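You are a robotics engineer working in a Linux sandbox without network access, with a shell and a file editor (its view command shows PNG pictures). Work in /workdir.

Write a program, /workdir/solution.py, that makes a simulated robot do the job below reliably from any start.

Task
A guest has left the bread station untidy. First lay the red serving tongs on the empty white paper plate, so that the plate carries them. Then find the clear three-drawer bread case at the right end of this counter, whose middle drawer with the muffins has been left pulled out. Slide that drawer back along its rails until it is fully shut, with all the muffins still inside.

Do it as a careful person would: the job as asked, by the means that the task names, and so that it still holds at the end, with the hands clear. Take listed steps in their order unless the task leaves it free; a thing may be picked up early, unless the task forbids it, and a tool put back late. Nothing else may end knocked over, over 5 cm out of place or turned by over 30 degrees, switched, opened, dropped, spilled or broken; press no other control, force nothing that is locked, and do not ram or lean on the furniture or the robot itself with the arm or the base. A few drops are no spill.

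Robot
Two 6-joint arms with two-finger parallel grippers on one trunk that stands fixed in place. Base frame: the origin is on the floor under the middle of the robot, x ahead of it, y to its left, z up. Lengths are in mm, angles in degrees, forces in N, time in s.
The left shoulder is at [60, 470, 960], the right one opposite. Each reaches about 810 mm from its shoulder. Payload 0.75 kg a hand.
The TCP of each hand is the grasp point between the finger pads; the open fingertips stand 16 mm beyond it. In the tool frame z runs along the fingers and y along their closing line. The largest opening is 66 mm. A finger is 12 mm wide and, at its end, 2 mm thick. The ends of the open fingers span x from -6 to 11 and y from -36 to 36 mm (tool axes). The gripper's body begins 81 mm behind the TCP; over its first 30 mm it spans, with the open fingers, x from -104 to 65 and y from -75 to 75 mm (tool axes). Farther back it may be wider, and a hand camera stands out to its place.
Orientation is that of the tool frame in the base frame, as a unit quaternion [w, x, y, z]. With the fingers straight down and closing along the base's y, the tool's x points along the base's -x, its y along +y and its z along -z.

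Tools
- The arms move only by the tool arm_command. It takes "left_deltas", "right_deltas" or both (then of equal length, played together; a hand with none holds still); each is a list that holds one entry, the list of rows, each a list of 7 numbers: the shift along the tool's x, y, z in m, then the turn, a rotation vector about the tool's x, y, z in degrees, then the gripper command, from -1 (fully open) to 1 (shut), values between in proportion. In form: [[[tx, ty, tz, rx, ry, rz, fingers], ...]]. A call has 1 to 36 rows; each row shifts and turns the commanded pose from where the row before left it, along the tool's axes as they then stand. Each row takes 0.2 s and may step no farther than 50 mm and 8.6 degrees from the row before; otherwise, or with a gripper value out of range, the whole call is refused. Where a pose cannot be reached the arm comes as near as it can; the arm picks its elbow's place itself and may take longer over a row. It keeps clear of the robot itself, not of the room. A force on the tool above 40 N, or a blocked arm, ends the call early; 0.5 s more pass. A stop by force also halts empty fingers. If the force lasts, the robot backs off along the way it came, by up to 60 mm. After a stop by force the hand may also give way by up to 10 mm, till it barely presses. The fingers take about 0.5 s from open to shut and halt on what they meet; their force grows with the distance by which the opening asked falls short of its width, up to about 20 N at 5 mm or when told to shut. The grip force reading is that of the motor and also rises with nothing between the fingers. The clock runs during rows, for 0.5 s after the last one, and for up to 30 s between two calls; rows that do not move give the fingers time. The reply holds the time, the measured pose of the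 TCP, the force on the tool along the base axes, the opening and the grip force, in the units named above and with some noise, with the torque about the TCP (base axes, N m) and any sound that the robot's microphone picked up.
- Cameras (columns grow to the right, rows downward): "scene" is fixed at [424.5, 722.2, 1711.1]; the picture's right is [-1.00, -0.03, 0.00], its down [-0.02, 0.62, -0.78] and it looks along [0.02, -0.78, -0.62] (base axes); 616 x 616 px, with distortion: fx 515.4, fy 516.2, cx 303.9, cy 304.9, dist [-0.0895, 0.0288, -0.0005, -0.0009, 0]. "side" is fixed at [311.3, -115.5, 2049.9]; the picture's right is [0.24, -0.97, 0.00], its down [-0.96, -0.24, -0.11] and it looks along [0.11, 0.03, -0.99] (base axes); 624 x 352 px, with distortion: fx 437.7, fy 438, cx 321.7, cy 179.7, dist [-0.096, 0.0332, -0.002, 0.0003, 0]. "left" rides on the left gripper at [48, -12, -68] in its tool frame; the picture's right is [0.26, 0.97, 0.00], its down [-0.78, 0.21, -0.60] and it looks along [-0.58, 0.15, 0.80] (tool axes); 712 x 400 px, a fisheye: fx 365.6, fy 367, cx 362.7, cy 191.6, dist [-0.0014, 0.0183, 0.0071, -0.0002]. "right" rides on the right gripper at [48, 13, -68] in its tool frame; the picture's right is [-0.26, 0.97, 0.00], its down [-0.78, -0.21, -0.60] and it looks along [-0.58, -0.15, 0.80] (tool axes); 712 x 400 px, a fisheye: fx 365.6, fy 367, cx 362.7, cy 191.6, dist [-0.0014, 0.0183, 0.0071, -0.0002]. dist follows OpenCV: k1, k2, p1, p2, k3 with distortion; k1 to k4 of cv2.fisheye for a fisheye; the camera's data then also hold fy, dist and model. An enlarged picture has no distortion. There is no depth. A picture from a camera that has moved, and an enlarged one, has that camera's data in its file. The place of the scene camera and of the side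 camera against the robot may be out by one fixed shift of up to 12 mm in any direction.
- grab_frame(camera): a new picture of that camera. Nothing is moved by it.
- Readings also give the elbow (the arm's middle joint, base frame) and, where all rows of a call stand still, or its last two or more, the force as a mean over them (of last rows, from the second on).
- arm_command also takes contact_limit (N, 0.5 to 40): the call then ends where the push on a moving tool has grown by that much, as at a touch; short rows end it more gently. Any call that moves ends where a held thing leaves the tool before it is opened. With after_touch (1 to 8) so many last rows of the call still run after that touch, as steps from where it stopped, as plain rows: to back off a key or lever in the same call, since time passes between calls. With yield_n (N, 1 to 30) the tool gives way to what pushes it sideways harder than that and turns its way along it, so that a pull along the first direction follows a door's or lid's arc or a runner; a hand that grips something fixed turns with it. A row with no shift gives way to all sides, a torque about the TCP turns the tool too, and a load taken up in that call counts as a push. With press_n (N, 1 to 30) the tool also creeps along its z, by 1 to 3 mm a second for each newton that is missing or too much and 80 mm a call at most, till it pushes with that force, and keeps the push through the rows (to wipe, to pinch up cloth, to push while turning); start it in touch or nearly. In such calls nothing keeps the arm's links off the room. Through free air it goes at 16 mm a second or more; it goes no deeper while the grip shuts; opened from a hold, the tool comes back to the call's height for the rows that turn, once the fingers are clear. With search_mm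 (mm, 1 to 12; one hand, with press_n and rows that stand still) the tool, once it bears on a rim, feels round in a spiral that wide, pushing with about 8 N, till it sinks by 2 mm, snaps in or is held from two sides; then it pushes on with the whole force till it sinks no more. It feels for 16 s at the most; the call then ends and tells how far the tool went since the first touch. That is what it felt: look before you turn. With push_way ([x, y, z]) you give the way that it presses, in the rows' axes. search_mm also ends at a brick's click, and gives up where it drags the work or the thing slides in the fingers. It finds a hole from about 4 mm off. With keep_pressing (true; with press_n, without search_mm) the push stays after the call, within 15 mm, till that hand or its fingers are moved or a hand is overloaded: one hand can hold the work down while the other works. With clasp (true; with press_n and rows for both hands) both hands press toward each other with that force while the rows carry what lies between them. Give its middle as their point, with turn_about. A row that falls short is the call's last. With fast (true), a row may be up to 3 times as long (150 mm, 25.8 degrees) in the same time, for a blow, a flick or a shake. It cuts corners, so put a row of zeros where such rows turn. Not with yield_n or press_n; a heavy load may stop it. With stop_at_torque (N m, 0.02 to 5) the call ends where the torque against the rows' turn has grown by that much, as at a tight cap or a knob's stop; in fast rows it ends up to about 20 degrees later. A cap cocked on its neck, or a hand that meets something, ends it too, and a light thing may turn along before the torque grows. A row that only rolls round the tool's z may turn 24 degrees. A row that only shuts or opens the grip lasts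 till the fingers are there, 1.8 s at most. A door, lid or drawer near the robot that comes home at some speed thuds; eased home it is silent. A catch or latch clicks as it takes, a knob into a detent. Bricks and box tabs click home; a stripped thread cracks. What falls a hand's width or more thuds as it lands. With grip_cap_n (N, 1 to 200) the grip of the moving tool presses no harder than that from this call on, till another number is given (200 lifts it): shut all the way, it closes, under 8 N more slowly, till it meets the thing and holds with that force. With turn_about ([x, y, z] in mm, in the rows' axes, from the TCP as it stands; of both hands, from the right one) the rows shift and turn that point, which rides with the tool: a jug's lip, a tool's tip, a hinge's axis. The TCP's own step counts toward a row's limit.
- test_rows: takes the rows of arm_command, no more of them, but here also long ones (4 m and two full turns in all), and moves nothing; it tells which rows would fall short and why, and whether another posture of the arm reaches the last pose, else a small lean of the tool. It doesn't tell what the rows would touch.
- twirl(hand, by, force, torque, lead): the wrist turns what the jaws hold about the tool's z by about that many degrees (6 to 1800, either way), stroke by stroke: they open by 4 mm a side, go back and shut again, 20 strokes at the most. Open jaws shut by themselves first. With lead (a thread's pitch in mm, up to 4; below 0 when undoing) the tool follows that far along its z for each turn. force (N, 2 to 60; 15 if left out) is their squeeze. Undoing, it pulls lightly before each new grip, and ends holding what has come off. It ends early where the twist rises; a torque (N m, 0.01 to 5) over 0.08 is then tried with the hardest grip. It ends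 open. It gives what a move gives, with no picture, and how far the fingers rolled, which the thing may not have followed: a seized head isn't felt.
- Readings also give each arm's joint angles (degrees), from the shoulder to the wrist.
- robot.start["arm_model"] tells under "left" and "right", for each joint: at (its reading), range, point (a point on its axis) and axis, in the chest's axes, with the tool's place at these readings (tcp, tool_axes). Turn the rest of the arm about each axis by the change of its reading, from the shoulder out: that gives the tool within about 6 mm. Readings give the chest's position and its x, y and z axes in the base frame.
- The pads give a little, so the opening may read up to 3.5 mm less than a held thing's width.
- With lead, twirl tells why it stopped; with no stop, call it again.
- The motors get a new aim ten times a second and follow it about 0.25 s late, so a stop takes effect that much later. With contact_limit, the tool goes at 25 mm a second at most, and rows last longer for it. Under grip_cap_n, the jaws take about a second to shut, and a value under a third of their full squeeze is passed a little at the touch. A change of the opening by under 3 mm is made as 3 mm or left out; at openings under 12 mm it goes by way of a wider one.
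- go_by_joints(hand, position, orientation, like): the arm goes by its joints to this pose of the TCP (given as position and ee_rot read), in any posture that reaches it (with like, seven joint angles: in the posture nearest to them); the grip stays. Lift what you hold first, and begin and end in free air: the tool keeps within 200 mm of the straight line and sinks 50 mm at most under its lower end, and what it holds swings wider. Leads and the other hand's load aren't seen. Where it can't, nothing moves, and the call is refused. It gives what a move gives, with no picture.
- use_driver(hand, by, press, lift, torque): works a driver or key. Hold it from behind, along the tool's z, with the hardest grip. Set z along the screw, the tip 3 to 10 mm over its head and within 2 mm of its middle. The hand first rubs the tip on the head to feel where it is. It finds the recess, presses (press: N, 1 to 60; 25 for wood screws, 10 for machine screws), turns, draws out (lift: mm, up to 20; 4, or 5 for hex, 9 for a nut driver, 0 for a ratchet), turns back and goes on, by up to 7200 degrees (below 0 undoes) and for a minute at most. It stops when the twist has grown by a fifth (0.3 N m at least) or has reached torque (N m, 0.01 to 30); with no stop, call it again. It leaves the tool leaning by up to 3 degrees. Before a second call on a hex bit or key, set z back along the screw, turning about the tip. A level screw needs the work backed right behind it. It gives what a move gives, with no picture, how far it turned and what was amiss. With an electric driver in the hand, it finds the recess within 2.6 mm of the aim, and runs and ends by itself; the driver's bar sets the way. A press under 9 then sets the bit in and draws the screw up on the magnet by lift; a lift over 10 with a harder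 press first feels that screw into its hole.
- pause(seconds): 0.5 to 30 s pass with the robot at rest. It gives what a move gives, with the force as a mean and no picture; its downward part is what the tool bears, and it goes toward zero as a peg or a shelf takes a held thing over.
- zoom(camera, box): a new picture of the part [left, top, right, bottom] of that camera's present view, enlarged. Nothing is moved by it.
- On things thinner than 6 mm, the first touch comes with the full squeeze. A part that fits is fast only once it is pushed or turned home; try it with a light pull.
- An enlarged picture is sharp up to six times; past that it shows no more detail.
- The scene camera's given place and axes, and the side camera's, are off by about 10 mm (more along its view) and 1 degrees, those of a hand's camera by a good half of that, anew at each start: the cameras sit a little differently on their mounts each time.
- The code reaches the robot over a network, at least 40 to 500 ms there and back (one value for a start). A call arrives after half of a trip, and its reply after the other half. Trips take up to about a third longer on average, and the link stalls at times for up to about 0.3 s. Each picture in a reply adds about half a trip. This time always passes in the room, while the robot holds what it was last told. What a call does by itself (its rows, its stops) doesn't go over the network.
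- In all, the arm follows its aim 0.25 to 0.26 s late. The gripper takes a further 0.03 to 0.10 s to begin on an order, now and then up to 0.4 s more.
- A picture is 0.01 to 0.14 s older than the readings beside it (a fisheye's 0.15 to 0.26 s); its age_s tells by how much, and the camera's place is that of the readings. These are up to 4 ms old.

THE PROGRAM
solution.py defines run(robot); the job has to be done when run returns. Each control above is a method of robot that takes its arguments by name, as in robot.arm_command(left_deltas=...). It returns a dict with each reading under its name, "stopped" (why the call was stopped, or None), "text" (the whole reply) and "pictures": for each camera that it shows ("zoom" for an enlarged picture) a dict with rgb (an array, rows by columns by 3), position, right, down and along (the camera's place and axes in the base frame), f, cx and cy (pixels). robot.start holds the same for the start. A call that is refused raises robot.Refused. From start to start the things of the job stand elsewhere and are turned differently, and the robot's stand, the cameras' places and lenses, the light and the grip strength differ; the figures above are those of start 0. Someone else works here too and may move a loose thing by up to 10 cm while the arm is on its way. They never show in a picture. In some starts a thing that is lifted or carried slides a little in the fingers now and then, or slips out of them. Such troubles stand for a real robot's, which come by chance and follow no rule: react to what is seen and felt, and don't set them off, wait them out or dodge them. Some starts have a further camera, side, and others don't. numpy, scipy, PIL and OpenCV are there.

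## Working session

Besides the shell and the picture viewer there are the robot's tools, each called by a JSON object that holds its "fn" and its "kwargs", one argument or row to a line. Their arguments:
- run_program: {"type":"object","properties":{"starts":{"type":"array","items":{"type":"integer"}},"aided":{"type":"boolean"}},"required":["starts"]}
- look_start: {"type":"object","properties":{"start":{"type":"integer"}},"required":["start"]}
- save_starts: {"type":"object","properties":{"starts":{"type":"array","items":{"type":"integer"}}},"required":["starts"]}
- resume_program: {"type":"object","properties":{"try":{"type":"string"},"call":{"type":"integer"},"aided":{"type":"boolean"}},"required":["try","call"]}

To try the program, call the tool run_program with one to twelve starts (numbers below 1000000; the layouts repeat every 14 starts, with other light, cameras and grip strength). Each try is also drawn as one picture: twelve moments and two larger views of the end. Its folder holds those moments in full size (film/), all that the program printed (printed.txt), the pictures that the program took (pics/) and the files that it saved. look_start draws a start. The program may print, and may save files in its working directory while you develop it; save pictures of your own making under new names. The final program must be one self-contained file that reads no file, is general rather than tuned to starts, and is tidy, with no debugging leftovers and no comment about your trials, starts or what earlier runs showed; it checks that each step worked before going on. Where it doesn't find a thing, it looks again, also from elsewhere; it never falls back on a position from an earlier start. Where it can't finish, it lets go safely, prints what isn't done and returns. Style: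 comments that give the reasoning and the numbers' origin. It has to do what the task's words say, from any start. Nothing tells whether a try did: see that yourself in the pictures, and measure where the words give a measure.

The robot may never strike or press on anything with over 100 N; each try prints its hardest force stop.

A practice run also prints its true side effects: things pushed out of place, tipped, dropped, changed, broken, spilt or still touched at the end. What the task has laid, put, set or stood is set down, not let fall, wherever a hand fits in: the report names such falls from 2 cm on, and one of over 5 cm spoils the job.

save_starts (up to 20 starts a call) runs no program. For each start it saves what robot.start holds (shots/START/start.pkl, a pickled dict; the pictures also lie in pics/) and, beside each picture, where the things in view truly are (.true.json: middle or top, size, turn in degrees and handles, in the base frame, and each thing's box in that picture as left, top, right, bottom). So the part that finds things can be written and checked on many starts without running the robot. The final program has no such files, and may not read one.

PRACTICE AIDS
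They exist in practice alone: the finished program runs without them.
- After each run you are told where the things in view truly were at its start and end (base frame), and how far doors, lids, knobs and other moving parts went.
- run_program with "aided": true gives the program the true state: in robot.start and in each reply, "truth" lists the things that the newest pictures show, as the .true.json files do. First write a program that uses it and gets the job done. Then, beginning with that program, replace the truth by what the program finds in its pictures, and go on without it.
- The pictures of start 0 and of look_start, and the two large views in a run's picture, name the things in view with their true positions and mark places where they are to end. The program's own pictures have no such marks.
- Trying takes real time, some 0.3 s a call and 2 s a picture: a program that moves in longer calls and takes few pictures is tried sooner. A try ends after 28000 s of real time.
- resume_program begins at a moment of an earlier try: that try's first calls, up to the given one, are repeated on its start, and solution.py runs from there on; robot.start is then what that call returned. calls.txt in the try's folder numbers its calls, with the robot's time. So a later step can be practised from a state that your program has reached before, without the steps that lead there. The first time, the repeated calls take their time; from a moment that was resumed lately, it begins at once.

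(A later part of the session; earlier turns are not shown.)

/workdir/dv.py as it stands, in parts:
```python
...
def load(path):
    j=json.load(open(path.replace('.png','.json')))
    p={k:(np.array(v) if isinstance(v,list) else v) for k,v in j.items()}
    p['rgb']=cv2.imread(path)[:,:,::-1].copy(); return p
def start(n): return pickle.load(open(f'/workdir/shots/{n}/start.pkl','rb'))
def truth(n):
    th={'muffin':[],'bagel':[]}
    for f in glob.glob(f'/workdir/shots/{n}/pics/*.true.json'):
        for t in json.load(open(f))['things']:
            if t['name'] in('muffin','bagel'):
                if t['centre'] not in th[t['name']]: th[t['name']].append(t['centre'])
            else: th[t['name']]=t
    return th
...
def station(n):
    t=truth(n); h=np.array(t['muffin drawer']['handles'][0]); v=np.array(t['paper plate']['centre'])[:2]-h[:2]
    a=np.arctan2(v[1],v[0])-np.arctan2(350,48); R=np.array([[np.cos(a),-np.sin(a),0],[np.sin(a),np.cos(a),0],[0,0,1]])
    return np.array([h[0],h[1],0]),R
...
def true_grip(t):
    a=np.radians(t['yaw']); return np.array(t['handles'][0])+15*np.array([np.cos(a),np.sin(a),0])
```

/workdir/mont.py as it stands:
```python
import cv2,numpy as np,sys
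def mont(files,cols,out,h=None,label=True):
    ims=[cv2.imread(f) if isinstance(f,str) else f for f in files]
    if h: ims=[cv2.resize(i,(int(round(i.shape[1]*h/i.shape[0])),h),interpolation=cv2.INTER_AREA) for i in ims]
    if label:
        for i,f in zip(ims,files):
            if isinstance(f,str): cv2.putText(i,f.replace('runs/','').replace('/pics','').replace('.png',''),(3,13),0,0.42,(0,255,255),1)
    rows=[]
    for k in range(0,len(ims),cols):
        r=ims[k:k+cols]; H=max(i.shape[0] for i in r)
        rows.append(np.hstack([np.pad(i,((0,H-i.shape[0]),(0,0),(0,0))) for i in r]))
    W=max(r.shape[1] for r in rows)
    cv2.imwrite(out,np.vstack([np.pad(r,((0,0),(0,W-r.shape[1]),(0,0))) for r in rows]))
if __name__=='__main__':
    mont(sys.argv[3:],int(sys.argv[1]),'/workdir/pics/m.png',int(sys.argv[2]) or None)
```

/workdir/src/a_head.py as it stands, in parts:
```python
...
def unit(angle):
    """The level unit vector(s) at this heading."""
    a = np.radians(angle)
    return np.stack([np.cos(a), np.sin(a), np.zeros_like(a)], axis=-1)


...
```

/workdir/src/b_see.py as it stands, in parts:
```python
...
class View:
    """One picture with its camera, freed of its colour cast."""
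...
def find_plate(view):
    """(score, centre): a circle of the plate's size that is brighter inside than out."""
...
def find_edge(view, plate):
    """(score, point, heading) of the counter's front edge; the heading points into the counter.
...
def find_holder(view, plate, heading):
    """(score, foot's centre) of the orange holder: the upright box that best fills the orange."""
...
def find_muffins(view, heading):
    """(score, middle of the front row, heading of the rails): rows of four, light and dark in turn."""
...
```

```bash
cd /workdir && cat runs/004_start0/printed.txt | cut -c1-260; echo; cat runs/005_start0/printed.txt | cut -c1-260; ls runs/004_start0 runs/004_start0/*; python3 -c "
import pickle,numpy as np
s=pickle.load(open('shots/0/start.pkl','rb'))
print(s.keys()); print(s['arm_model']); print(s['text'][:3000])
"; cat shots/0/pics/*scene.true.json | head -c 5000
```

```text
zero t 1.3 cmd [ 300.1  469.8 1157.9] err [0. 0. 0.] rot [0. 0. 0.] F [-0.6  0.4 -1.7] w 66.0 0.0 q [  0.1 -19.3  90.9  -0.1 108.8   0.1] None ["left joints allow a turn about the tool's z of: [170.0, -170.0]"]
zero t 2.5 cmd [ 300.1  469.8 1157.9] err [0. 0. 0.] rot [0. 0. 0.] F [-1.   0.2 -2. ] w 66.0 0.1 q [  0.1 -19.3  90.9  -0.1 108.8   0.1] None ["left joints allow a turn about the tool's z of: [170.0, -170.0]"]
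look0 t 5.3 cmd [ 427.  268. 1080.] err [-1.   1.8 -0.4] rot [ 0.2  0.  -0.1] F [-14.    8.8  -7.2] w 66.0 0.0 q [28.7 11.8 70.9 -0.1 97.4 43.6] None ["left joints allow a turn about the tool's z of: [210.0, -130.0]"]
zero t 6.7 cmd [ 427.  268. 1080.] err [-1.   1.8 -0.4] rot [ 0.2  0.  -0.1] F [-14.6   8.8  -8.1] w 66.0 0.2 q [28.7 11.8 70.9 -0.1 97.4 43.6] None ["left joints allow a turn about the tool's z of: [210.0, -130.0]"]
zero t 8.0 cmd [ 427.  268. 1080.] err [-1.   1.8 -0.4] rot [ 0.2  0.  -0.1] F [-14.2   8.4  -7.7] w 66.0 0.0 q [28.7 11.8 70.9 -0.1 97.4 43.6] None ["left joints allow a turn about the tool's z of: [210.0, -130.0]"]
pre150 t 10.0 cmd [ 463.9  245.7 1002.9] err [ 2.1  0.2 -8.6] rot [1.1 1.  0.1] F [10.6 -8.5  2.4] w 66.0 0.0 q [ 40.8   9.2  97.7 -34.2  58.2  70.1] None ["left joints allow a turn about the tool's z of: [240.0, -100.0]"]
pre100 t 11.6 cmd [491.6 253.2 961.9] err [ 0.  -1.2  4.7] rot [ 0.2 -0.3 -0.1] F [-0.2 -1.3  5.4] w 66.0 0.1 q [ 37.7  13.   98.4 -35.9  51.5  71.1] None ["left joints allow a turn about the tool's z of: [240.0, -100.0]"]
pre60 t 13.2 cmd [513.8 259.1 929.1] err [-1.8  0.9  1.3] rot [ 0.5  0.3 -0.2] F [-9.5  5.7  2.1] w 66.0 0.0 q [ 35.2  18.   98.2 -37.5  46.7  72. ] None ["left joints allow a turn about the tool's z of: [240.0, -100.0]"]
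above t 14.8 cmd [547. 268. 915.] err [-2.2  0.8  0.7] rot [0.6 0.3 0. ] F [-13.3   7.3   0.9] w 66.0 0.0 q [ 31.8  23.1  93.2 -36.8  45.   68.8] None ["left joints allow a turn about the tool's z of: [240.0, -100.0]"]
down25 t 17.0 cmd [547. 268. 905.] err [ 0.7 -0.7  4.6] rot [ 0.2 -0.1  0. ] F [-1.5  0.   5.2] w 66.0 0.1 q [ 31.7  24.   93.2 -37.5  43.7  69.8] None ["left joints allow a turn about the tool's z of: [240.0, -100.0]"]
down15 t 18.6 cmd [547. 268. 895.] err [ 1.2 -0.9  5.7] rot [ 0.2 -0.3 -0.1] F [ 1.7 -1.2  6.4] w 66.0 0.0 q [ 31.7  24.8  93.8 -38.6  42.5  71.2] None ["left joints allow a turn about the tool's z of: [240.0, -100.0]"]
down10 t 19.8 cmd [547. 268. 890.] err [ 0.8 -0.9  5.6] rot [ 0.2 -0.2  0. ] F [ 1.7 -1.6  6.1] w 66.0 0.2 q [ 31.7  25.2  94.2 -39.1  41.9  72. ] None ["left joints allow a turn about the tool's z of: [240.0, -100.0]"]
down5 t 21.0 cmd [547. 268. 885.] err [ 1.  -0.6  5.7] rot [ 0.3 -0.2 -0.1] F [ 1.4 -2.7  6.4] w 66.0 0.0 q [ 31.7  25.6  94.6 -39.7  41.2  72.7] None ["left joints allow a turn about the tool's z of: [240.0, -100.0]"]
down0 t 22.4 cmd [547. 268. 880.] err [ 1.6 -1.1  6.1] rot [ 0.3 -0.2 -0.1] F [ 1.7 -1.8  6.1] w 66.0 0.1 q [ 31.7  26.2  94.6 -40.2  40.8  73.3] None ["left joints allow a turn about the tool's z of: [250.0, -100.0]"]
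down-5 t 23.6 cmd [547. 268. 875.] err [ 1.9 -1.3  7.2] rot [ 0.2 -0.4 -0.1] F [ 0.  -1.7  7.4] w 66.0 0.0 q [ 31.7  26.6  94.9 -40.7  40.1  74. ] None ["left joints allow a turn about the tool's z of: [250.0, -100.0]"]
down-10 t 24.9 cmd [547. 268. 870.] err [ 2.2 -1.3 11.8] rot [-0.  -0.7 -0.1] F [-2.5 -0.9 11.4] w 65.4 0.0 q [ 31.7  26.6  95.2 -41.4  39.7  74.9] None ["left joints allow a turn about the tool's z of: [250.0, -100.0]"]
down-15 t 26.1 cmd [547. 268. 865.] err [ 3.4 -1.9 16.5] rot [-0.2 -1.3 -0.2] F [-5.3 -0.3 16.8] w 65.1 0.1 q [ 31.7  26.6  95.3 -42.1  39.2  75.6] None ["left joints allow a turn about the tool's z of: [250.0, -100.0]"]
up t 27.7 cmd [547. 268. 870.] err [ 3.4 -1.9 11.4] rot [-0.2 -1.3 -0.2] F [-3.2  1.1 11.7] w 65.1 0.0 q [ 31.7  26.6  95.3 -42.1  39.2  75.6] None ["left joints allow a turn about the tool's z of: [250.0, -100.0]"]
up t 28.9 cmd [547. 268. 875.] err [ 2.9 -1.5  6.5] rot [-0.2 -0.9  0.2] F [-5.   3.8  5.5] w 66.0 0.1 q [ 31.7  26.6  95.1 -41.5  39.5  75.2] None ["left joints allow a turn about the tool's z of: [250.0, -100.0]"]
up t 30.1 cmd [547. 268. 880.] err [ 2.7 -1.3  1.8] rot [-0.3 -0.5  0.3] F [-0.8  1.5  1.4] w 66.0 0.0 q [ 31.7  26.6  94.9 -40.8  39.9  74.7] None ["left joints allow a turn about the tool's z of: [250.0, -100.0]"]
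grip t 32.7 cmd [547. 268. 880.] err [ 1.4 -0.1  0.8] rot [ 0.1 -0.2  0.2] F [-1.8  0.2  1.5] w 12.7 18.9 q [ 31.6  26.6  95.  -40.7  40.2  74.4] None ["left joints allow a turn about the tool's z of: [250.0, -100.0]"]
lift t 34.9 cmd [547. 268. 925.] err [ -2.6   2.6 -23. ] rot [ 1.7  2.3 -0. ] F [  1.    0.1 -11.3] w 12.1 17.9 q [ 31.6  24.9  92.5 -35.8  45.7  67.4] None ["left joints allow a turn about the tool's z of: [240.0, -100.0]"]
{'name': 'roll tongs', 'centre': [513.0, 257.0, 902.0], 'size': [269.0, 45.0, 30.0], 'yaw': 180.0, 'tilt': 4, 'foot_top_z': [885.0, 919.0], 'handles': [[545.0, 271.0, 903.0]]}
over t 40.3 cmd [528.5 -22.7 925. ] err [ 1.9  3.5 -6.2] rot [1.2 0.1 0.3] F [-22.9  22.   -4.4] w 12.1 16.9 q [ 43.6  51.1  42.2  10.4  54.2 -19.9] None ["left joints allow a turn about the tool's z of: [150.0, -190.0]"]
{'name': 'roll tongs', 'centre': [517.0, -1.0, 918.0], 'size': [269.0, 45.0, 30.0], 'yaw': 108.0, 'tilt': 6, 'foot_top_z': [901.0, 935.0], 'handles': [[541.0, -27.0, 919.0]]}
lower t 42.1 cmd [528.5 -22.7 920. ] err [ 2.1  3.2 -2.2] rot [1.1 0.  0.2] F [-4.6  5.   2.7] w 12.1 17.6 q [ 43.6  51.2  42.3  10.5  53.9 -20.1] None ["left joints allow a turn about the tool's z of: [150.0, -190.0]"]
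{'name': 'roll tongs', 'centre': [517.0, -1.0, 917.0], 'size': [269.0, 45.0, 30.0], 'yaw': 108.0, 'tilt': 6, 'foot_top_z': [899.0, 934.0], 'handles': [[541.0, -27.0, 918.0]]}
lower t 43.3 cmd [528.5 -22.7 915. ] err [ 2.5  2.7 -0.4] rot [ 1.  -0.2  0.3] F [ 3.8 -2.3  4.8] w 12.1 17.3 q [ 43.6  51.1  43.1  10.6  52.9 -20.3] None ["left joints allow a turn about the tool's z of: [150.0, -190.0]"]
{'name': 'roll tongs', 'centre': [518.0, -2.0, 914.0], 'size': [269.0, 45.0, 30.0], 'yaw': 108.0, 'tilt': 6, 'foot_top_z': [895.0, 932.0], 'handles': [[541.0, -28.0, 915.0]]}
lower t 44.5 cmd [528.5 -22.7 910. ] err [2.7 2.5 0. ] rot [ 1.  -0.2  0.3] F [ 1.6 -1.1  3.7] w 12.1 16.9 q [ 43.7  51.4  43.5  10.7  52.2 -20.5] None ["left joints allow a turn about the tool's z of: [150.0, -190.0]"]
{'name': 'roll tongs', 'centre': [518.0, -2.0, 909.0], 'size': [269.0, 45.0, 30.0], 'yaw': 108.0, 'tilt': 6, 'foot_top_z': [891.0, 927.0], 'handles': [[541.0, -28.0, 911.0]]}
lower t 45.8 cmd [528.5 -22.7 905. ] err [2.8 2.3 0.8] rot [ 0.9 -0.3  0.3] F [ 3.5 -3.1  5.4] w 12.1 17.6 q [ 43.7  51.6  43.9  10.8  51.5 -20.6] None ["left joints allow a turn about the tool's z of: [150.0, -190.0]"]
{'name': 'roll tongs', 'centre': [518.0, -2.0, 905.0], 'size': [269.0, 45.0, 30.0], 'yaw': 108.0, 'tilt': 6, 'foot_top_z': [886.0, 923.0], 'handles': [[542.0, -28.0, 906.0]]}
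lower t 47.0 cmd [528.5 -22.7 900. ] err [3.  2.2 0.5] rot [ 1.  -0.2  0.2] F [ 3.4 -3.1  4.8] w 12.1 17.6 q [ 43.7  51.9  44.3  10.9  50.9 -20.8] None ["left joints allow a turn about the tool's z of: [150.0, -190.0]"]
{'name': 'roll tongs', 'centre': [518.0, -2.0, 899.0], 'size': [269.0, 45.0, 30.0], 'yaw': 108.0, 'tilt': 6, 'foot_top_z': [881.0, 918.0], 'handles': [[542.0, -28.0, 901.0]]}
lower t 48.2 cmd [528.5 -22.7 895. ] err [3.4 1.8 2.5] rot [ 0.9 -0.4  0.2] F [ 3.5 -1.9  6.3] w 12.1 17.9 q [ 43.7  52.   44.8  11.   50.2 -21. ] None ["left joints allow a turn about the tool's z of: [150.0, -190.0]"]
{'name': 'roll tongs', 'centre': [518.0, -3.0, 897.0], 'size': [269.0, 45.0, 30.0], 'yaw': 108.0, 'tilt': 6, 'foot_top_z': [878.0, 915.0], 'handles': [[542.0, -29.0, 898.0]]}
lower t 49.4 cmd [528.5 -22.7 890. ] err [3.6 1.4 3.4] rot [ 0.6 -0.6  0.3] F [10.7 -8.7  9.1] w 12.1 17.1 q [ 43.7  52.1  45.5  11.2  49.2 -21.3] None ["left joints allow a turn about the tool's z of: [150.0, -190.0]"]
{'name': 'roll tongs', 'centre': [519.0, -3.0, 894.0], 'size': [269.0, 45.0, 30.0], 'yaw': 108.0, 'tilt': 6, 'foot_top_z': [871.0, 917.0], 'handles': [[542.0, -29.0, 894.0]]}
lower t 50.8 cmd [528.5 -22.7 885. ] err [4.4 0.5 8.1] rot [ 0.2 -0.8  0.3] F [ 8.6 -7.1 10.5] w 12.1 17.2 q [ 43.7  52.1  45.7  11.4  48.4 -21.3] None ["left joints allow a turn about the tool's z of: [150.0, -190.0]"]
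{'name': 'roll tongs', 'centre': [519.0, -4.0, 894.0], 'size': [269.0, 45.0, 30.0], 'yaw': 108.0, 'tilt': 6, 'foot_top_z': [872.0, 917.0], 'handles': [[543.0, -30.0, 894.0]]}
open t 53.1 cmd [528.5 -22.7 885. ] err [2.3 0.8 2.2] rot [ 0.2 -0.6  0.1] F [ 8.  -7.2  6.6] w 23.6 3.6 q [ 43.7  52.1  46.8  11.9  47.6 -21.9] None ["left joints allow a turn about the tool's z of: [150.0, -190.0]"]
open t 54.5 cmd [528.5 -22.7 885. ] err [3.8 1.9 2.6] rot [ 0.2 -0.4  0.2] F [-4.5  5.   3.6] w 33.5 1.6 q [ 43.5  52.1  46.7  12.   47.7 -21.8] None ["left joints allow a turn about the tool's z of: [150.0, -190.0]"]
open t 56.0 cmd [528.5 -22.7 885. ] err [5.5 3.  2.7] rot [ 0.2 -0.5  0.4] F [-11.1  11.7   2.7] w 42.2 0.1 q [ 43.4  52.1  46.6  11.9  47.7 -21.8] None ["left joints allow a turn about the tool's z of: [150.0, -190.0]"]
open t 57.4 cmd [528.5 -22.7 885. ] err [7.3 4.6 4.3] rot [ 0.  -0.4  0.6] F [-10.6  11.9   2. ] w 65.7 0.0 q [ 43.1  52.1  46.4  12.2  48.  -21.9] None ["left joints allow a turn about the tool's z of: [150.0, -190.0]"]
away t 59.6 cmd [528.5 -22.7 965. ] err [  1.5   2.4 -22.8] rot [2.  1.1 0.2] F [-3.7  3.7 -5.1] w 66.0 0.1 q [ 43.7  53.   33.6   9.8  62.1 -18.5] None ["left joints allow a turn about the tool's z of: [150.0, -190.0]"]
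home t 64.6 cmd [ 300.  470. 1157.] err [ 3.6 -0.6 -3.4] rot [-0.2  1.1 -0. ] F [ 3.  -1.2 -8.2] w 66.0 0.1 q [  0.  -18.5  91.    0.2 108.6   0. ] None ["left joints allow a turn about the tool's z of: [170.0, -170.0]"]

look t 2.0 cmd [ 333.  -347.4 1206. ] err [-2.5 -1.2 -1.1] rot [-0.4  0.4  0. ] F [ -7.8  -5.9 -11.7] w 66.0 0.1 q [ 31.3 -17.3  81.9 -10.8  98.8  29.1] None 
look t 4.2 cmd [ 333.  -347.4 1156. ] err [ 0.9  2.1 -2.2] rot [-0.6  0.4  0. ] F [ 8.   6.7 10.5] w 66.0 0.1 q [ 43.9 -32.3 112.5 -32.5  68.8  48.2] None 
look t 6.0 cmd [ 363. -348. 1106.] err [0.3 0.1 0.8] rot [-0.3  0.  -0.3] F [4.2 4.  6.6] w 66.0 0.0 q [ 46.1 -34.2 133.8 -64.8  47.7  79.5] None 
look t 7.6 cmd [ 413. -349. 1096.] err [-2.6 -0.4 -3.2] rot [-0.4  0.3 -0.1] F [-11.6  -4.6  -4.3] w 66.0 0.0 q [ 36.3 -26.3 131.1 -67.4  36.8  80.3] None 
pre t 9.5 cmd [ 433.  -349.4 1141. ] err [-2.6  1.3 -1.8] rot [-0.1 -0.1  0.3] F [-9.8 -5.7 -9.3] w 0.0 14.2 q [ 33.5 -24.7 121.3 -57.   37.7  66.6] None 
push-20 t 10.7 cmd [ 443.  -349.6 1141. ] err [-3.4 -0.7 -2.1] rot [-0.3  0.  -0.1] F [-11.3  -3.9  -5.6] w 0.0 13.7 q [ 32.  -23.2 120.1 -56.5  36.8  65.7] None 
   now 150.0 [[463.0, -350.0, 1096.0]]
push-12 t 11.8 cmd [ 451.  -349.8 1141. ] err [-3.3 -0.6 -1.8] rot [-0.4  0.  -0.2] F [-11.9  -4.4  -6.6] w 0.0 13.7 q [ 31.  -21.9 118.9 -56.1  35.9  65. ] None 
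   now 150.0 [[463.0, -350.0, 1096.0]]
push-4 t 13.0 cmd [ 459.  -349.9 1141. ] err [-4.  -0.6 -2.7] rot [-0.2  0.1 -0.2] F [-11.3  -3.5  -6.2] w 0.0 13.7 q [ 30.1 -20.7 118.1 -55.8  34.9  64.6] None 
   now 150.0 [[463.0, -350.0, 1096.0]]
push4 t 14.0 cmd [ 467.  -350.1 1141. ] err [-3.6 -0.2 -2.1] rot [-0.3  0.1 -0.1] F [-12.7  -3.9  -6.9] w 0.0 13.6 q [ 29.2 -19.2 116.7 -55.3  34.1  63.9] None 
   now 150.0 [[463.0, -350.0, 1096.0]]
push12 t 15.3 cmd [ 475.  -350.2 1141. ] err [-3.5 -0.7 -2.4] rot [-0.2  0.2 -0.2] F [-11.8  -3.2  -6.3] w 0.0 13.6 q [ 28.2 -17.9 115.6 -54.8  33.2  63.1] None 
   now 150.0 [[463.0, -350.0, 1096.0]]
push20 t 16.3 cmd [ 483.  -350.4 1141. ] err [-4.7  0.2 -2.3] rot [-0.2  0.2 -0.2] F [-15.6  -5.1  -6.2] w 0.0 14.1 q [ 27.6 -16.7 114.5 -54.4  32.7  62.6] None 
   now 149.2 [[464.0, -350.0, 1096.0]]
push28 t 17.5 cmd [ 491.  -350.6 1141. ] err [-5.3  0.3 -2.7] rot [-0.3  0.2 -0.1] F [-16.1  -3.3  -5.8] w 0.0 14.6 q [ 26.8 -15.5 113.4 -53.8  31.9  61.8] None 
   now 141.6 [[471.0, -351.0, 1096.0]]
push36 t 18.7 cmd [ 499.  -350.7 1141. ] err [-4.3  0.5 -2.6] rot [-0.2  0.3 -0.2] F [-16.1  -3.4  -6.2] w 0.0 13.5 q [ 26.  -13.9 111.9 -53.1  31.3  60.9] None 
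   now 132.6 [[480.0, -351.0, 1096.0]]
push44 t 19.9 cmd [ 507.  -350.9 1141. ] err [-4.4  0.7 -2.8] rot [-0.3  0.3 -0.1] F [-16.3  -3.9  -7.1] w 0.0 14.2 q [ 25.3 -12.6 110.6 -52.6  30.7  60.2] None 
   now 124.6 [[488.0, -351.0, 1096.0]]
push52 t 21.2 cmd [ 515. -351. 1141.] err [-4.9  0.8 -3. ] rot [-0.3  0.3 -0.1] F [-16.3  -3.7  -5.6] w 0.0 13.2 q [ 24.7 -11.2 109.3 -52.1  30.3  59.5] None 
   now 116.7 [[496.0, -351.0, 1096.0]]
push60 t 22.2 cmd [ 523.  -351.2 1141. ] err [-5.7  1.  -3.2] rot [-0.3  0.3 -0.1] F [-15.8  -2.9  -6.5] w 0.0 13.9 q [ 24.1 -10.  108.2 -51.4  29.7  58.6] None 
   now 109.6 [[503.0, -351.0, 1096.0]]
push80 t 23.8 cmd [ 543.  -351.6 1141. ] err [-5.3  1.4 -3.6] rot [-0.2  0.5 -0.1] F [-18.2  -3.1  -6.8] w 0.0 13.7 q [ 22.6  -6.5 104.4 -49.5  28.8  56.3] None 
   now 89.0 [[524.0, -352.0, 1096.0]]
push100 t 25.6 cmd [ 563. -352. 1141.] err [-5.2  1.7 -3.8] rot [-0.1  0.5  0.1] F [-17.9  -3.   -5.6] w 0.0 14.5 q [ 21.3  -3.1 100.7 -47.5  27.9  53.8] None 
   now 68.9 [[544.0, -352.0, 1096.0]]
push120 t 27.7 cmd [ 583.  -352.4 1141. ] err [-5.2  2.2 -4.2] rot [-0.2  0.6  0. ] F [-18.1  -2.9  -6.3] w 0.0 14.0 q [ 20.1   0.4  96.5 -45.1  27.6  50.9] None 
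   now 48.6 [[564.0, -352.0, 1096.0]]
push140 t 29.3 cmd [ 603.  -352.8 1141. ] err [-4.8  2.5 -4.4] rot [-0.2  0.6 -0.1] F [-19.7  -3.3  -6.1] w 0.0 13.4 q [ 19.    4.   92.1 -42.7  27.5  48.1] None 
   now 28.2 [[585.0, -353.0, 1096.0]]
push150 t 30.5 cmd [ 613. -353. 1141.] err [-4.3  2.6 -4.6] rot [-0.1  0.6  0.1] F [-19.4  -4.6  -6.8] w 0.0 13.7 q [ 18.5   5.9  89.7 -41.1  27.4  46.4] None 
   now 17.5 [[595.0, -353.0, 1096.0]]
push156 t 31.5 cmd [ 619.  -353.1 1141. ] err [-3.5  2.4 -3.8] rot [-0.1  0.4  0.1] F [-15.9  -5.2  -6. ] w 0.0 13.7 q [ 18.1   7.1  88.2 -40.4  27.4  45.4] None 
   now 10.6 [[602.0, -353.0, 1096.0]]
push162 t 32.6 cmd [ 625.  -353.2 1141. ] err [-3.8  1.5 -2.2] rot [-0.1  0.2  0. ] F [-16.9  -5.   -7.1] w 0.0 13.6 q [ 17.8   8.   86.8 -39.5  27.4  44.4] None ['heard: click']
   now -0.0 [[613.0, -353.0, 1096.0]]
push168 t 33.6 cmd [ 631.  -353.4 1141. ] err [-4.8  1.4 -1.9] rot [-0.1  0.3  0. ] F [-23.9  -6.9  -7.3] w 0.0 13.8 q [ 17.5   8.9  85.4 -38.5  27.6  43.3] None 
   now -0.0 [[613.0, -353.0, 1096.0]]
push174 t 34.7 cmd [ 637.  -353.5 1141. ] err [-10.4   1.   -1.6] rot [-0.1  1.2 -0.4] F [-2.8  1.8  1.4] w 0.0 0.1 q [ 17.6   9.2  84.4 -37.2  29.1  42.2] stopped in row 2 (right hand): the force on the tool passed its limit at 43 N (the readings are from aft
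   now -0.0 [[613.0, -353.0, 1096.0]]
back t 37.0 cmd [ 523.  -351.2 1141. ] err [-6.4  2.8 -4.2] rot [-0.4  1.2  0.1] F [16.   4.8  3.4] w 0.0 0.0 q [ 24.4  -9.8 107.6 -49.7  30.6  57. ] None ['stops so far: 1, the hardest at 43 N']
back t 38.6 cmd [ 463. -350. 1141.] err [-7.   2.5 -2. ] rot [-0.4  1.  -0.2] F [13.4  5.6  3.6] w 65.4 0.1 q [ 28.5 -17.4 108.9 -35.5  44.5  45.3] None ['stops so far: 1, the hardest at 43 N']
look t 40.8 cmd [ 333.  -347.4 1156. ] err [-9.   4.1  4.1] rot [-0.5  0.3  0.2] F [10.4  5.4  5.8] w 65.4 0.0 q [ 46.5 -33.3 112.  -33.5  71.1  49.6] None ['stops so far: 1, the hardest at 43 N']
runs/004_start0/calls.txt
runs/004_start0/film.png
runs/004_start0/log.pkl
runs/004_start0/printed.txt
runs/004_start0/solution.py

runs/004_start0:
calls.txt
film
film.png
log.pkl
pics
printed.txt
solution.py

runs/004_start0/film:
00_0s.png
01_5s.png
02_12s.png
03_17s.png
04_22s.png
05_28s.png
06_40s.png
07_46s.png
08_51s.png
09_56s.png
10_65s.png
11_65s.png

runs/004_start0/pics:
000_left.json
000_left.png
000_right.json
000_right.png
000_scene.json
000_scene.png
000_side.json
000_side.png
005_left.json
005_left.png
009_left.json
009_left.png
012_left.json
012_left.png
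014_left.json
014_left.png
016_left.json
016_left.png
017_zoom.json
017_zoom.png
018_zoom.json
018_zoom.png
024_left.json
024_left.png
030_left.json
030_left.png
031_zoom.json
031_zoom.png
038_left.json
038_left.png
040_left.json
040_left.png
041_zoom.json
041_zoom.png
044_left.json
044_left.png
045_zoom.json
045_zoom.png
046_zoom.json
046_zoom.png
057_left.json
057_left.png
064_left.json
064_left.png
067_zoom.json
067_zoom.png
dict_keys(['stopped', 'text', 'time_s', 'left_position', 'left_ee_rot', 'left_ft_force', 'left_ft_torque', 'left_gripper_width', 'left_grip_force', 'left_joint angles', 'left_elbow', 'right_position', 'right_ee_rot', 'right_ft_force', 'right_ft_torque', 'right_gripper_width', 'right_grip_force', 'right_joint angles', 'right_elbow', 'chest position', 'chest axes', 'pictures', 'arm_model'])
{'left': {'at': [0.14, -19.33, 0.0, 90.91, -0.08, 108.83, 0.12], 'range': [[-175.0, 175.0], [-104.0, 70.0], [0.0, 0.0], [2.0, 178.0], [-175.0, 175.0], [-105.0, 126.0], [-175.0, 175.0]], 'point': [[60.0, 470.0, -48.1], [60.0, 470.0, 0.0], [60.0, 470.0, 0.0], [16.9, 470.1, 302.8], [206.6, 469.6, 366.0], [301.5, 469.4, 397.6], [300.8, 469.6, 292.9]], 'axis': [[0.0, 0.0, -1.0], [0.0024, 1.0, 0.0], [0.0, 0.0, 0.0], [0.0024, 1.0, 0.0], [-0.9488, 0.0023, -0.316], [0.0019, 1.0, 0.0014], [0.0071, -0.0014, 1.0]], 'slides': [False, False, False, False, False, False, False], 'tcp': [300.2, 469.7, 197.9], 'tool_axes': [[-1.0, -0.001, 0.0063], [-0.001, 1.0, 0.0014], [-0.0063, 0.0014, -1.0]]}, 'right': {'at': [0.06, -19.31, 0.0, 91.0, -0.11, 108.84, -0.14], 'range': [[-175.0, 175.0], [-104.0, 70.0], [0.0, 0.0], [2.0, 178.0], [-175.0, 175.0], [-105.0, 126.0], [-175.0, 175.0]], 'point': [[60.0, -470.0, -48.0], [60.0, -470.0, 0.0], [60.0, -470.0, 0.0], [17.0, -470.0, 302.8], [206.9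, -469.8, 365.6], [301.8, -469.7, 397.1], [300.8, -469.9, 292.3]], 'axis': [[0.0, 0.0, 1.0], [-0.0011, 1.0, 0.0], [0.0, 0.0, 0.0], [-0.0011, 1.0, 0.0], [0.9494, 0.001, 0.3141], [-0.0004, 1.0, -0.0019], [-0.0093, -0.0019, -1.0]], 'slides': [False, False, False, False, False, False, False], 'tcp': [300.0, -470.1, 197.3], 'tool_axes': [[-1.0, -0.0021, 0.0085], [-0.0021, 1.0, -0.0019], [-0.0085, -0.0019, -1.0]]}}
time_s: 0.0
left_position: [300.1, 469.8, 1157.9]
left_ee_rot: [-0.004, -0.001, 1.0, 0.001]
left_ft_force: [-0.4, -0.3, -0.2]
left_ft_torque: [0.01, 0.05, 0.01]
left_gripper_width: 66.0
left_grip_force: 0.0
left_joint angles: [0.1, -19.3, 0.0, 90.9, -0.1, 108.8, 0.1]
left_elbow: [17.1, 470.0, 1262.9]
right_position: [300.1, -470.2, 1157.2]
right_ee_rot: [-0.004, -0.001, 1.0, -0.001]
right_ft_force: [0.3, -0.1, 1.0]
right_ft_torque: [0.0, -0.03, -0.01]
right_gripper_width: 66.0
right_grip_force: 0.1
right_joint angles: [0.1, -19.3, 0.0, 91.0, -0.1, 108.8, -0.1]
right_elbow: [16.9, -470.1, 1263.0]
chest position: [-0.1, -0.0, 960.1]
chest axes: [[1.0, 0.0, 0.0], [0.0, 1.0, 0.0], [0.0, 0.0, 1.0]]
{"time_s": 0.0, "things": [{"name": "roll tongs", "centre": [520.0, 246.0, 880.0], "size": [269.0, 45.0, 30.0], "yaw": -165.0, "tilt": 0, "foot_top_z": [865.0, 895.0], "handles": [[547.0, 268.0, 880.0]], "box": [160, 471, 315, 528]}, {"name": "paper plate", "centre": [516.0, -1.0, 873.0], "size": [216.0, 216.0, 17.0], "yaw": -91.0, "tilt": 0, "foot_top_z": [865.0, 882.0], "box": [212, 354, 316, 432]}, {"name": "muffin drawer", "centre": [600.0, -353.0, 1096.0], "handles": [[463.0, -350.0, 1096.0]], "moves": "slides", "axis": [-1.0, 0.02, 0.0], "now": 150.0, "shut_open": [0.0, 230.0], "box": [134, 128, 303, 278]}, {"name": "muffin", "centre": [548.0, -491.0, 1104.0], "size": [76.0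, 76.0, 68.0], "yaw": -13.0, "tilt": 0, "foot_top_z": [1070.0, 1138.0], "box": [255, 173, 284, 196]}, {"name": "muffin", "centre": [551.0, -397.0, 1104.0], "size": [76.0, 76.0, 68.0], "yaw": 11.0, "tilt": 0, "foot_top_z": [1070.0, 1138.0], "box": [248, 190, 279, 214]}, {"name": "muffin", "centre": [552.0, -306.0, 1104.0], "size": [76.0, 76.0, 68.0], "yaw": 176.0, "tilt": 0, "foot_top_z": [1070.0, 1138.0], "box": [243, 208, 276, 237]}, {"name": "muffin", "centre": [636.0, -492.0, 1104.0], "size": [76.0, 76.0, 68.0], "yaw": -116.0, "tilt": 0, "foot_top_z": [1070.0, 1138.0], "box": [220, 172, 249, 200]}, {"name": "muffin", "centre": [639.0, -399.0, 1104.0], "size": [76.0, 76.0, 68.0], "yaw": 85.0, "tilt": 0, "foot_top_z": [1070.0, 1138.0], "box": [212, 188, 243, 216]}, {"name": "muffin", "centre": [553.0, -215.0, 1104.0], "size": [76.0, 76.0, 68.0], "yaw": 133.0, "tilt": 0, "foot_top_z": [1070.0, 1138.0], "box": [236, 228, 272, 264]}, {"name": "muffin", "centre": [640.0, -309.0, 1104.0], "size": [76.0, 76.0, 68.0], "yaw": 72.0, "tilt": 0, "foot_top_z": [1070.0, 1138.0], "box": [204, 205, 238, 237]}, {"name": "bagel", "centre": [708.0, -474.0, 1273.0], "corners": [[744.0, -507.0, 1273.0], [742.0, -438.0, 1273.0], [673.0, -441.0, 1273.0], [676.0, -509.0, 1273.0]], "top_z": 1288.0, "box": [183, 112, 220, 134]}, {"name": "muffin", "centre": [641.0, -216.0, 1104.0], "size": [76.0, 76.0, 68.0], "yaw": 47.0, "tilt": 0, "foot_top_z": [1070.0, 1138.0], "box": [197, 226, 231, 262]}, {"name": "muffin", "centre": [726.0, -493.0, 1104.0], "size": [76.0, 76.0, 68.0], "yaw": -87.0, "tilt": 0, "foot_top_z": [1070.0, 1138.0], "box": [200, 172, 216, 199]}, {"name": "muffin", "centre": [727.0, -401.0, 1104.0], "size": [76.0, 76.0, 68.0], "yaw": 95.0, "tilt": 0, "foot_top_z": [1070.0, 1138.0],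 "box": [177, 188, 208, 217]}, {"name": "bagel", "centre": [709.0, -356.0, 1273.0], "corners": [[748.0, -385.0, 1273.0], [738.0, -317.0, 1273.0], [670.0, -327.0, 1273.0], [681.0, -395.0, 1273.0]], "top_z": 1288.0, "box": [165, 129, 210, 155]}]}
```

View /workdir/start0/pics/000_scene.png

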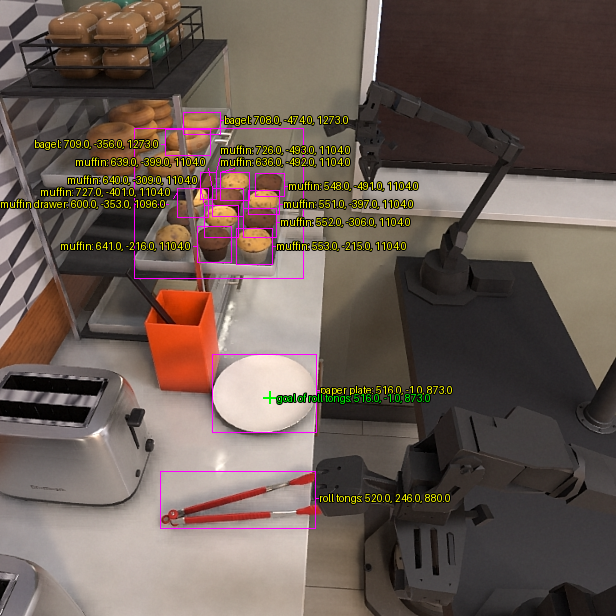

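```bash
cd /workdir && python3 -c "
from dv import *
np.set_printoptions(precision=0,suppress=True,linewidth=200)
for n in range(28):
    t=truth(n); o,R=station(n); g=true_grip(t['roll tongs']); P=np.array(t['paper plate']['centre'])
    s=start(n)
    print(n,'yawS %.1f'%np.degrees(np.arctan2(R[1,0],R[0,0])),'handle',o[:2],'plate',P[:2],'grip',g[:2],'yaw',t['roll tongs']['yaw'],'st',(R.T@(g-o))[:2],'dL plate %.0f tongs %.0f dR plate %.0f tongs %.0f'%(np.linalg.norm(P[:2]-[60,470]),np.linalg.norm(g[:2]-[60,470]),np.linalg.norm(P[:2]-[60,-470]),np.linalg.norm(g[:2]-[60,-470])), list(s['pictures']), s['left_position'][:2],s['right_position'])
"; cat t9.py; cat t6.py
```

```text
0 yawS -0.8 handle [ 463. -350.] plate [516.  -1.] grip [533. 264.] yaw -165.0 st [ 61. 615.] dL plate 656 tongs 515 dR plate 654 tongs 873 ['scene', 'right', 'left', 'side'] [300.1, 469.8] [300.1, -470.2, 1157.2]
1 yawS 3.6 handle [ 472. -334.] plate [498.  19.] grip [511. 205.] yaw 24.0 st [ 72. 536.] dL plate 629 tongs 523 dR plate 656 tongs 812 ['scene', 'right', 'left', 'side'] [299.9, 470.6] [300.2, -470.3, 1158.2]
2 yawS -0.8 handle [ 511. -346.] plate [564.   3.] grip [609. 200.] yaw 174.0 st [ 90. 547.] dL plate 687 tongs 612 dR plate 691 tongs 866 ['scene', 'right', 'left', 'side'] [299.8, 470.1] [300.0, -469.6, 1157.8]
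3 yawS 0.0 handle [ 412. -396.] plate [460. -46.] grip [430. 279.] yaw -36.0 st [ 18. 675.] dL plate 653 tongs 416 dR plate 583 tongs 836 ['scene', 'right', 'left', 'side'] [299.9, 470.1] [300.2, -470.3, 1157.3]
4 yawS -2.3 handle [ 419. -361.] plate [481. -13.] grip [497. 286.] yaw -108.0 st [ 52. 649.] dL plate 641 tongs 475 dR plate 621 tongs 873 ['scene', 'right', 'left', 'side'] [300.3, 469.4] [300.2, -470.1, 1157.5]
5 yawS 2.8 handle [ 491. -392.] plate [522. -40.] grip [494. 225.] yaw 64.0 st [ 32. 617.] dL plate 688 tongs 498 dR plate 631 tongs 820 ['scene', 'right', 'left', 'side'] [300.3, 470.6] [300.0, -470.5, 1157.3]
6 yawS 6.2 handle [ 480. -331.] plate [490.  22.] grip [501. 301.] yaw 40.0 st [ 89. 626.] dL plate 621 tongs 473 dR plate 653 tongs 888 ['scene', 'right', 'left', 'side'] [300.5, 470.6] [300.3, -469.9, 1157.8]
7 yawS -4.6 handle [ 416. -545.] plate [ 492. -200.] grip [530.  10.] yaw 174.0 st [ 69. 562.] dL plate 797 tongs 658 dR plate 509 tongs 672 ['scene', 'right', 'left', 'side'] [300.1, 469.4] [300.1, -469.8, 1157.2]
8 yawS -0.2 handle [ 439. -375.] plate [488. -26.] grip [524. 194.] yaw 153.0 st [ 83. 569.] dL plate 655 tongs 540 dR plate 617 tongs 810 ['scene', 'right', 'left', 'side'] [300.0, 469.5] [300.2, -469.4, 1157.3]
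9 yawS -0.2 handle [ 433. -321.] plate [482.  29.] grip [471. 307.] yaw -38.0 st [ 36. 628.] dL plate 610 tongs 442 dR plate 654 tongs 879 ['scene', 'right', 'left', 'side'] [299.8, 470.4] [300.3, -470.3, 1158.0]
10 yawS -5.5 handle [ 410. -416.] plate [491. -73.] grip [525. 180.] yaw 132.0 st [ 58. 604.] dL plate 693 tongs 548 dR plate 586 tongs 799 ['scene', 'right', 'left', 'side'] [300.5, 469.8] [299.8, -469.9, 1157.4]
11 yawS 3.6 handle [ 447. -314.] plate [473.  38.] grip [452. 261.] yaw 57.0 st [ 41. 573.] dL plate 598 tongs 445 dR plate 655 tongs 829 ['scene', 'right', 'left', 'side'] [300.0, 470.5] [300.5, -470.6, 1157.1]
12 yawS 7.2 handle [ 502. -346.] plate [506.   7.] grip [497. 244.] yaw -26.0 st [ 69. 586.] dL plate 643 tongs 492 dR plate 653 tongs 838 ['scene', 'right', 'left', 'side'] [300.3, 470.7] [300.0, -470.2, 1157.2]
13 yawS 0.2 handle [ 482. -369.] plate [529. -19.] grip [481. 271.] yaw -98.0 st [  1. 640.] dL plate 678 tongs 466 dR plate 651 tongs 852 ['scene', 'right', 'left', 'side'] [299.9, 469.8] [300.4, -469.8, 1157.0]
14 yawS -0.8 handle [ 463. -350.] plate [516.  -1.] grip [533. 264.] yaw -165.0 st [ 61. 615.] dL plate 656 tongs 515 dR plate 654 tongs 873 ['scene', 'right', 'left', 'side'] [300.2, 469.5] [299.9, -470.1, 1157.4]
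15 yawS 3.6 handle [ 472. -334.] plate [498.  19.] grip [511. 205.] yaw 24.0 st [ 72. 536.] dL plate 629 tongs 523 dR plate 656 tongs 812 ['scene', 'right', 'left', 'side'] [300.2, 470.4] [300.4, -470.6, 1158.4]
16 yawS -0.8 handle [ 511. -346.] plate [564.   3.] grip [609. 200.] yaw 174.0 st [ 90. 547.] dL plate 687 tongs 612 dR plate 691 tongs 866 ['scene', 'right', 'left', 'side'] [299.8, 470.2] [300.1, -469.7, 1157.8]
17 yawS 0.0 handle [ 412. -396.] plate [460. -46.] grip [430. 279.] yaw -36.0 st [ 18. 675.] dL plate 653 tongs 416 dR plate 583 tongs 836 ['scene', 'right', 'left', 'side'] [300.0, 470.1] [300.3, -470.2, 1157.3]
18 yawS -2.3 handle [ 419. -361.] plate [481. -13.] grip [497. 286.] yaw -108.0 st [ 52. 649.] dL plate 641 tongs 475 dR plate 621 tongs 873 ['scene', 'right', 'left', 'side'] [300.1, 469.5] [300.0, -470.1, 1157.4]
19 yawS 2.8 handle [ 491. -392.] plate [522. -40.] grip [494. 225.] yaw 64.0 st [ 32. 617.] dL plate 688 tongs 498 dR plate 631 tongs 820 ['scene', 'right', 'left', 'side'] [300.2, 470.4] [299.9, -470.1, 1157.4]
20 yawS 6.2 handle [ 480. -331.] plate [490.  22.] grip [501. 301.] yaw 40.0 st [ 89. 626.] dL plate 621 tongs 473 dR plate 653 tongs 888 ['scene', 'right', 'left', 'side'] [300.4, 470.6] [300.6, -469.7, 1157.7]
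21 yawS -4.6 handle [ 416. -545.] plate [ 492. -200.] grip [530.  10.] yaw 174.0 st [ 69. 562.] dL plate 797 tongs 658 dR plate 509 tongs 672 ['scene', 'right', 'left', 'side'] [299.8, 469.7] [300.2, -469.9, 1157.2]
22 yawS -0.2 handle [ 439. -375.] plate [488. -26.] grip [524. 194.] yaw 153.0 st [ 83. 569.] dL plate 655 tongs 540 dR plate 617 tongs 810 ['scene', 'right', 'left', 'side'] [300.3, 469.8] [300.0, -469.4, 1157.4]
23 yawS -0.2 handle [ 433. -321.] plate [482.  29.] grip [471. 307.] yaw -38.0 st [ 36. 628.] dL plate 610 tongs 442 dR plate 654 tongs 879 ['scene', 'right', 'left', 'side'] [300.0, 470.5] [300.3, -470.3, 1157.8]
24 yawS -5.5 handle [ 410. -416.] plate [491. -73.] grip [525. 180.] yaw 132.0 st [ 58. 604.] dL plate 693 tongs 548 dR plate 586 tongs 799 ['scene', 'right', 'left', 'side'] [300.3, 469.9] [299.6, -469.9, 1157.2]
25 yawS 3.6 handle [ 447. -314.] plate [473.  38.] grip [452. 261.] yaw 57.0 st [ 41. 573.] dL plate 598 tongs 445 dR plate 655 tongs 829 ['scene', 'right', 'left', 'side'] [300.0, 470.7] [300.4, -470.9, 1157.0]
26 yawS 7.2 handle [ 502. -346.] plate [506.   7.] grip [497. 244.] yaw -26.0 st [ 69. 586.] dL plate 643 tongs 492 dR plate 653 tongs 838 ['scene', 'right', 'left', 'side'] [300.4, 470.7] [300.3, -470.0, 1157.3]
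27 yawS 0.2 handle [ 482. -369.] plate [529. -19.] grip [481. 271.] yaw -98.0 st [  1. 640.] dL plate 678 tongs 466 dR plate 651 tongs 852 ['scene', 'right', 'left', 'side'] [299.9, 469.8] [300.3, -469.9, 1157.3]
from dv import *
from mont import mont
import time
exec(''.join(open('src/'+f).read() for f in('a_head.py','b_see.py','c_tongs.py','d_mount.py')))
np.set_printoptions(precision=1,suppress=True,linewidth=200)
L=pickle.load(open('runs/004_start0/log.pkl','rb')); G=true_grip(truth(0)['roll tongs']); ims=[]
for e in L:
    if e['cam']!='left' or e['w']<60 or e['tag']=='away': continue
    v=View(e['pic']); t0=time.time(); sc,sh=mount_error(v,e['p'],e['R']); v.origin+=e['R']@sh
    g=tongs_guesses(v,1)[0]
    f=fit_tongs(v,Tongs(G,turned(-165)),(30,15,4,8))
    print(e['tag'],'%.2f'%sc,sh,'guess',g.place-G,g.heading,'fit m %.2f s %.2f'%(f.match,f.seen),f.place-G,Rotation.from_matrix(f.axes@turned(165)).as_rotvec(degrees=True),'tcp',e['p']-G,'%.1f'%(time.time()-t0))
    ims.append(overlay(globals(),v,f,full=True,h=330))
mont(ims[:6],3,'pics/m.png')
from dv import *
import time,sys
exec(''.join(open('src/'+f).read() for f in('a_head.py','b_see.py','c_tongs.py')))
np.set_printoptions(precision=0,suppress=True,linewidth=200)
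cam=sys.argv[1]
for n in range(int(sys.argv[2]),int(sys.argv[3])):
    s=start(n); T=truth(n); t0=time.time()
    v=View(s['pictures'][cam]); e=find_plate(v)[1]-T['paper plate']['centre']; e[2]=0
    fs=[fit_tongs(v,g,(30,1,1,10)) for g in tongs_guesses(v,3)]
    g=true_grip(T['roll tongs'])
    print(n,' | '.join('m %.2f s %.2f %s %.1f'%(f.match,f.seen,(f.place-g-e)[:2],wrap(f.heading-T['roll tongs']['yaw'])) for f in fs),'%.1fs'%(time.time()-t0))
```

View /workdir/runs/004_start0/film.png

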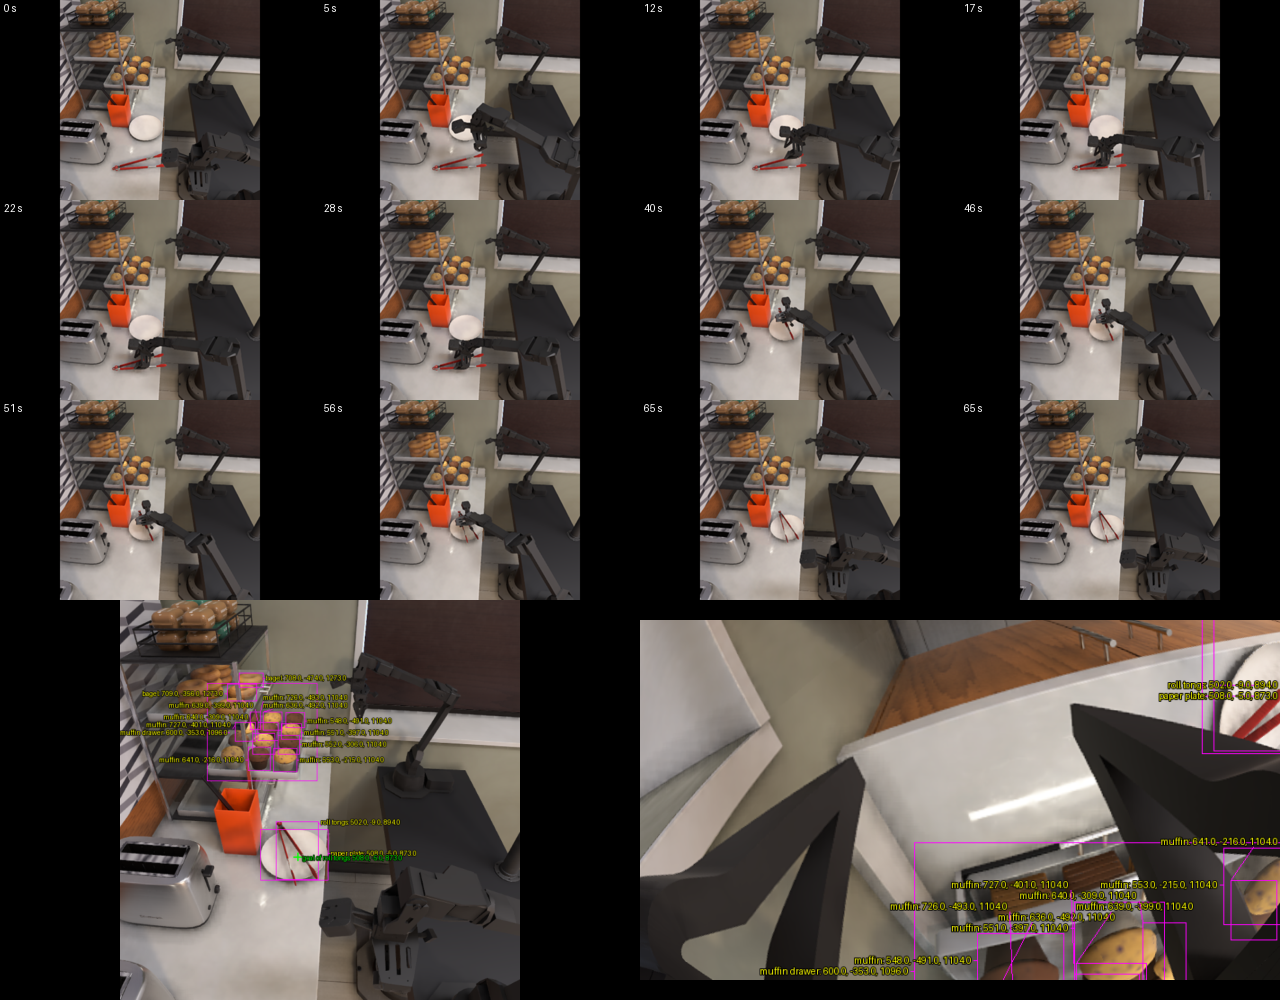

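```bash
cd /workdir && cat > t10.py <<'EOF'
from dv import *
import sys
exec(''.join(open('src/'+f).read() for f in('a_head.py','b_see.py')))
np.set_printoptions(precision=0,suppress=True,linewidth=200)
res={h:[] for h in (180,200,220)}
mu=[]
for n in range(0,40):
    if n==4: continue
    s=start(n); T=truth(n); o,R=station(n)
    v=View(s['pictures']['scene']); sc,p=find_plate(v); e=p-T['paper plate']['centre']; e[2]=0
    _,ep,hd=find_edge(v,p)
    for h in res:
        HOLDER_TOP_Z=865.+h
        k,f=find_holder(v,p,hd); res[h].append([k*100,*(R.T@(f-e-o))[:2],np.sign(v.origin[1])])
    k,m,a=find_muffins(v,hd); mu.append([k*100,*(R.T@(m-e-o))[:2],a-np.degrees(np.arctan2(R[1,0],R[0,0])),(m-ep)@unit(hd)])
for h in res:
    a=np.array(res[h])
    for sg in (1,-1): b=a[a[:,3]==sg]; print(h,sg,len(b),b.mean(0),b.std(0),b.min(0),b.max(0))
a=np.array(mu); print(a.mean(0),a.std(0),a.min(0),a.max(0))
EOF
python3 t10.py
```

```text
180 1 35 [ 87. 225. 277.   1.] [2. 4. 8. 0.] [ 79. 215. 258.   1.] [ 92. 232. 291.   1.]
180 -1 4 [ 58. 231. 312.  -1.] [6. 5. 8. 0.] [ 54. 224. 304.  -1.] [ 68. 238. 324.  -1.]
200 1 35 [ 83. 219. 293.   1.] [4. 3. 4. 0.] [ 73. 213. 286.   1.] [ 92. 226. 303.   1.]
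200 -1 4 [ 52. 217. 299.  -1.] [6. 6. 6. 0.] [ 48. 208. 293.  -1.] [ 62. 223. 309.  -1.]
220 1 35 [ 75. 217. 300.   1.] [3. 5. 7. 0.] [ 67. 207. 288.   1.] [ 85. 225. 319.   1.]
220 -1 4 [ 47. 196. 280.  -1.] [5. 6. 9. 0.] [ 43. 189. 271.  -1.] [ 56. 204. 291.  -1.]
[ 83.  88.   4.   0. 153.] [ 5.  5. 11.  1.  5.] [ 71.  77. -23.  -1. 144.] [ 91. 101.  23.   2. 167.]
```

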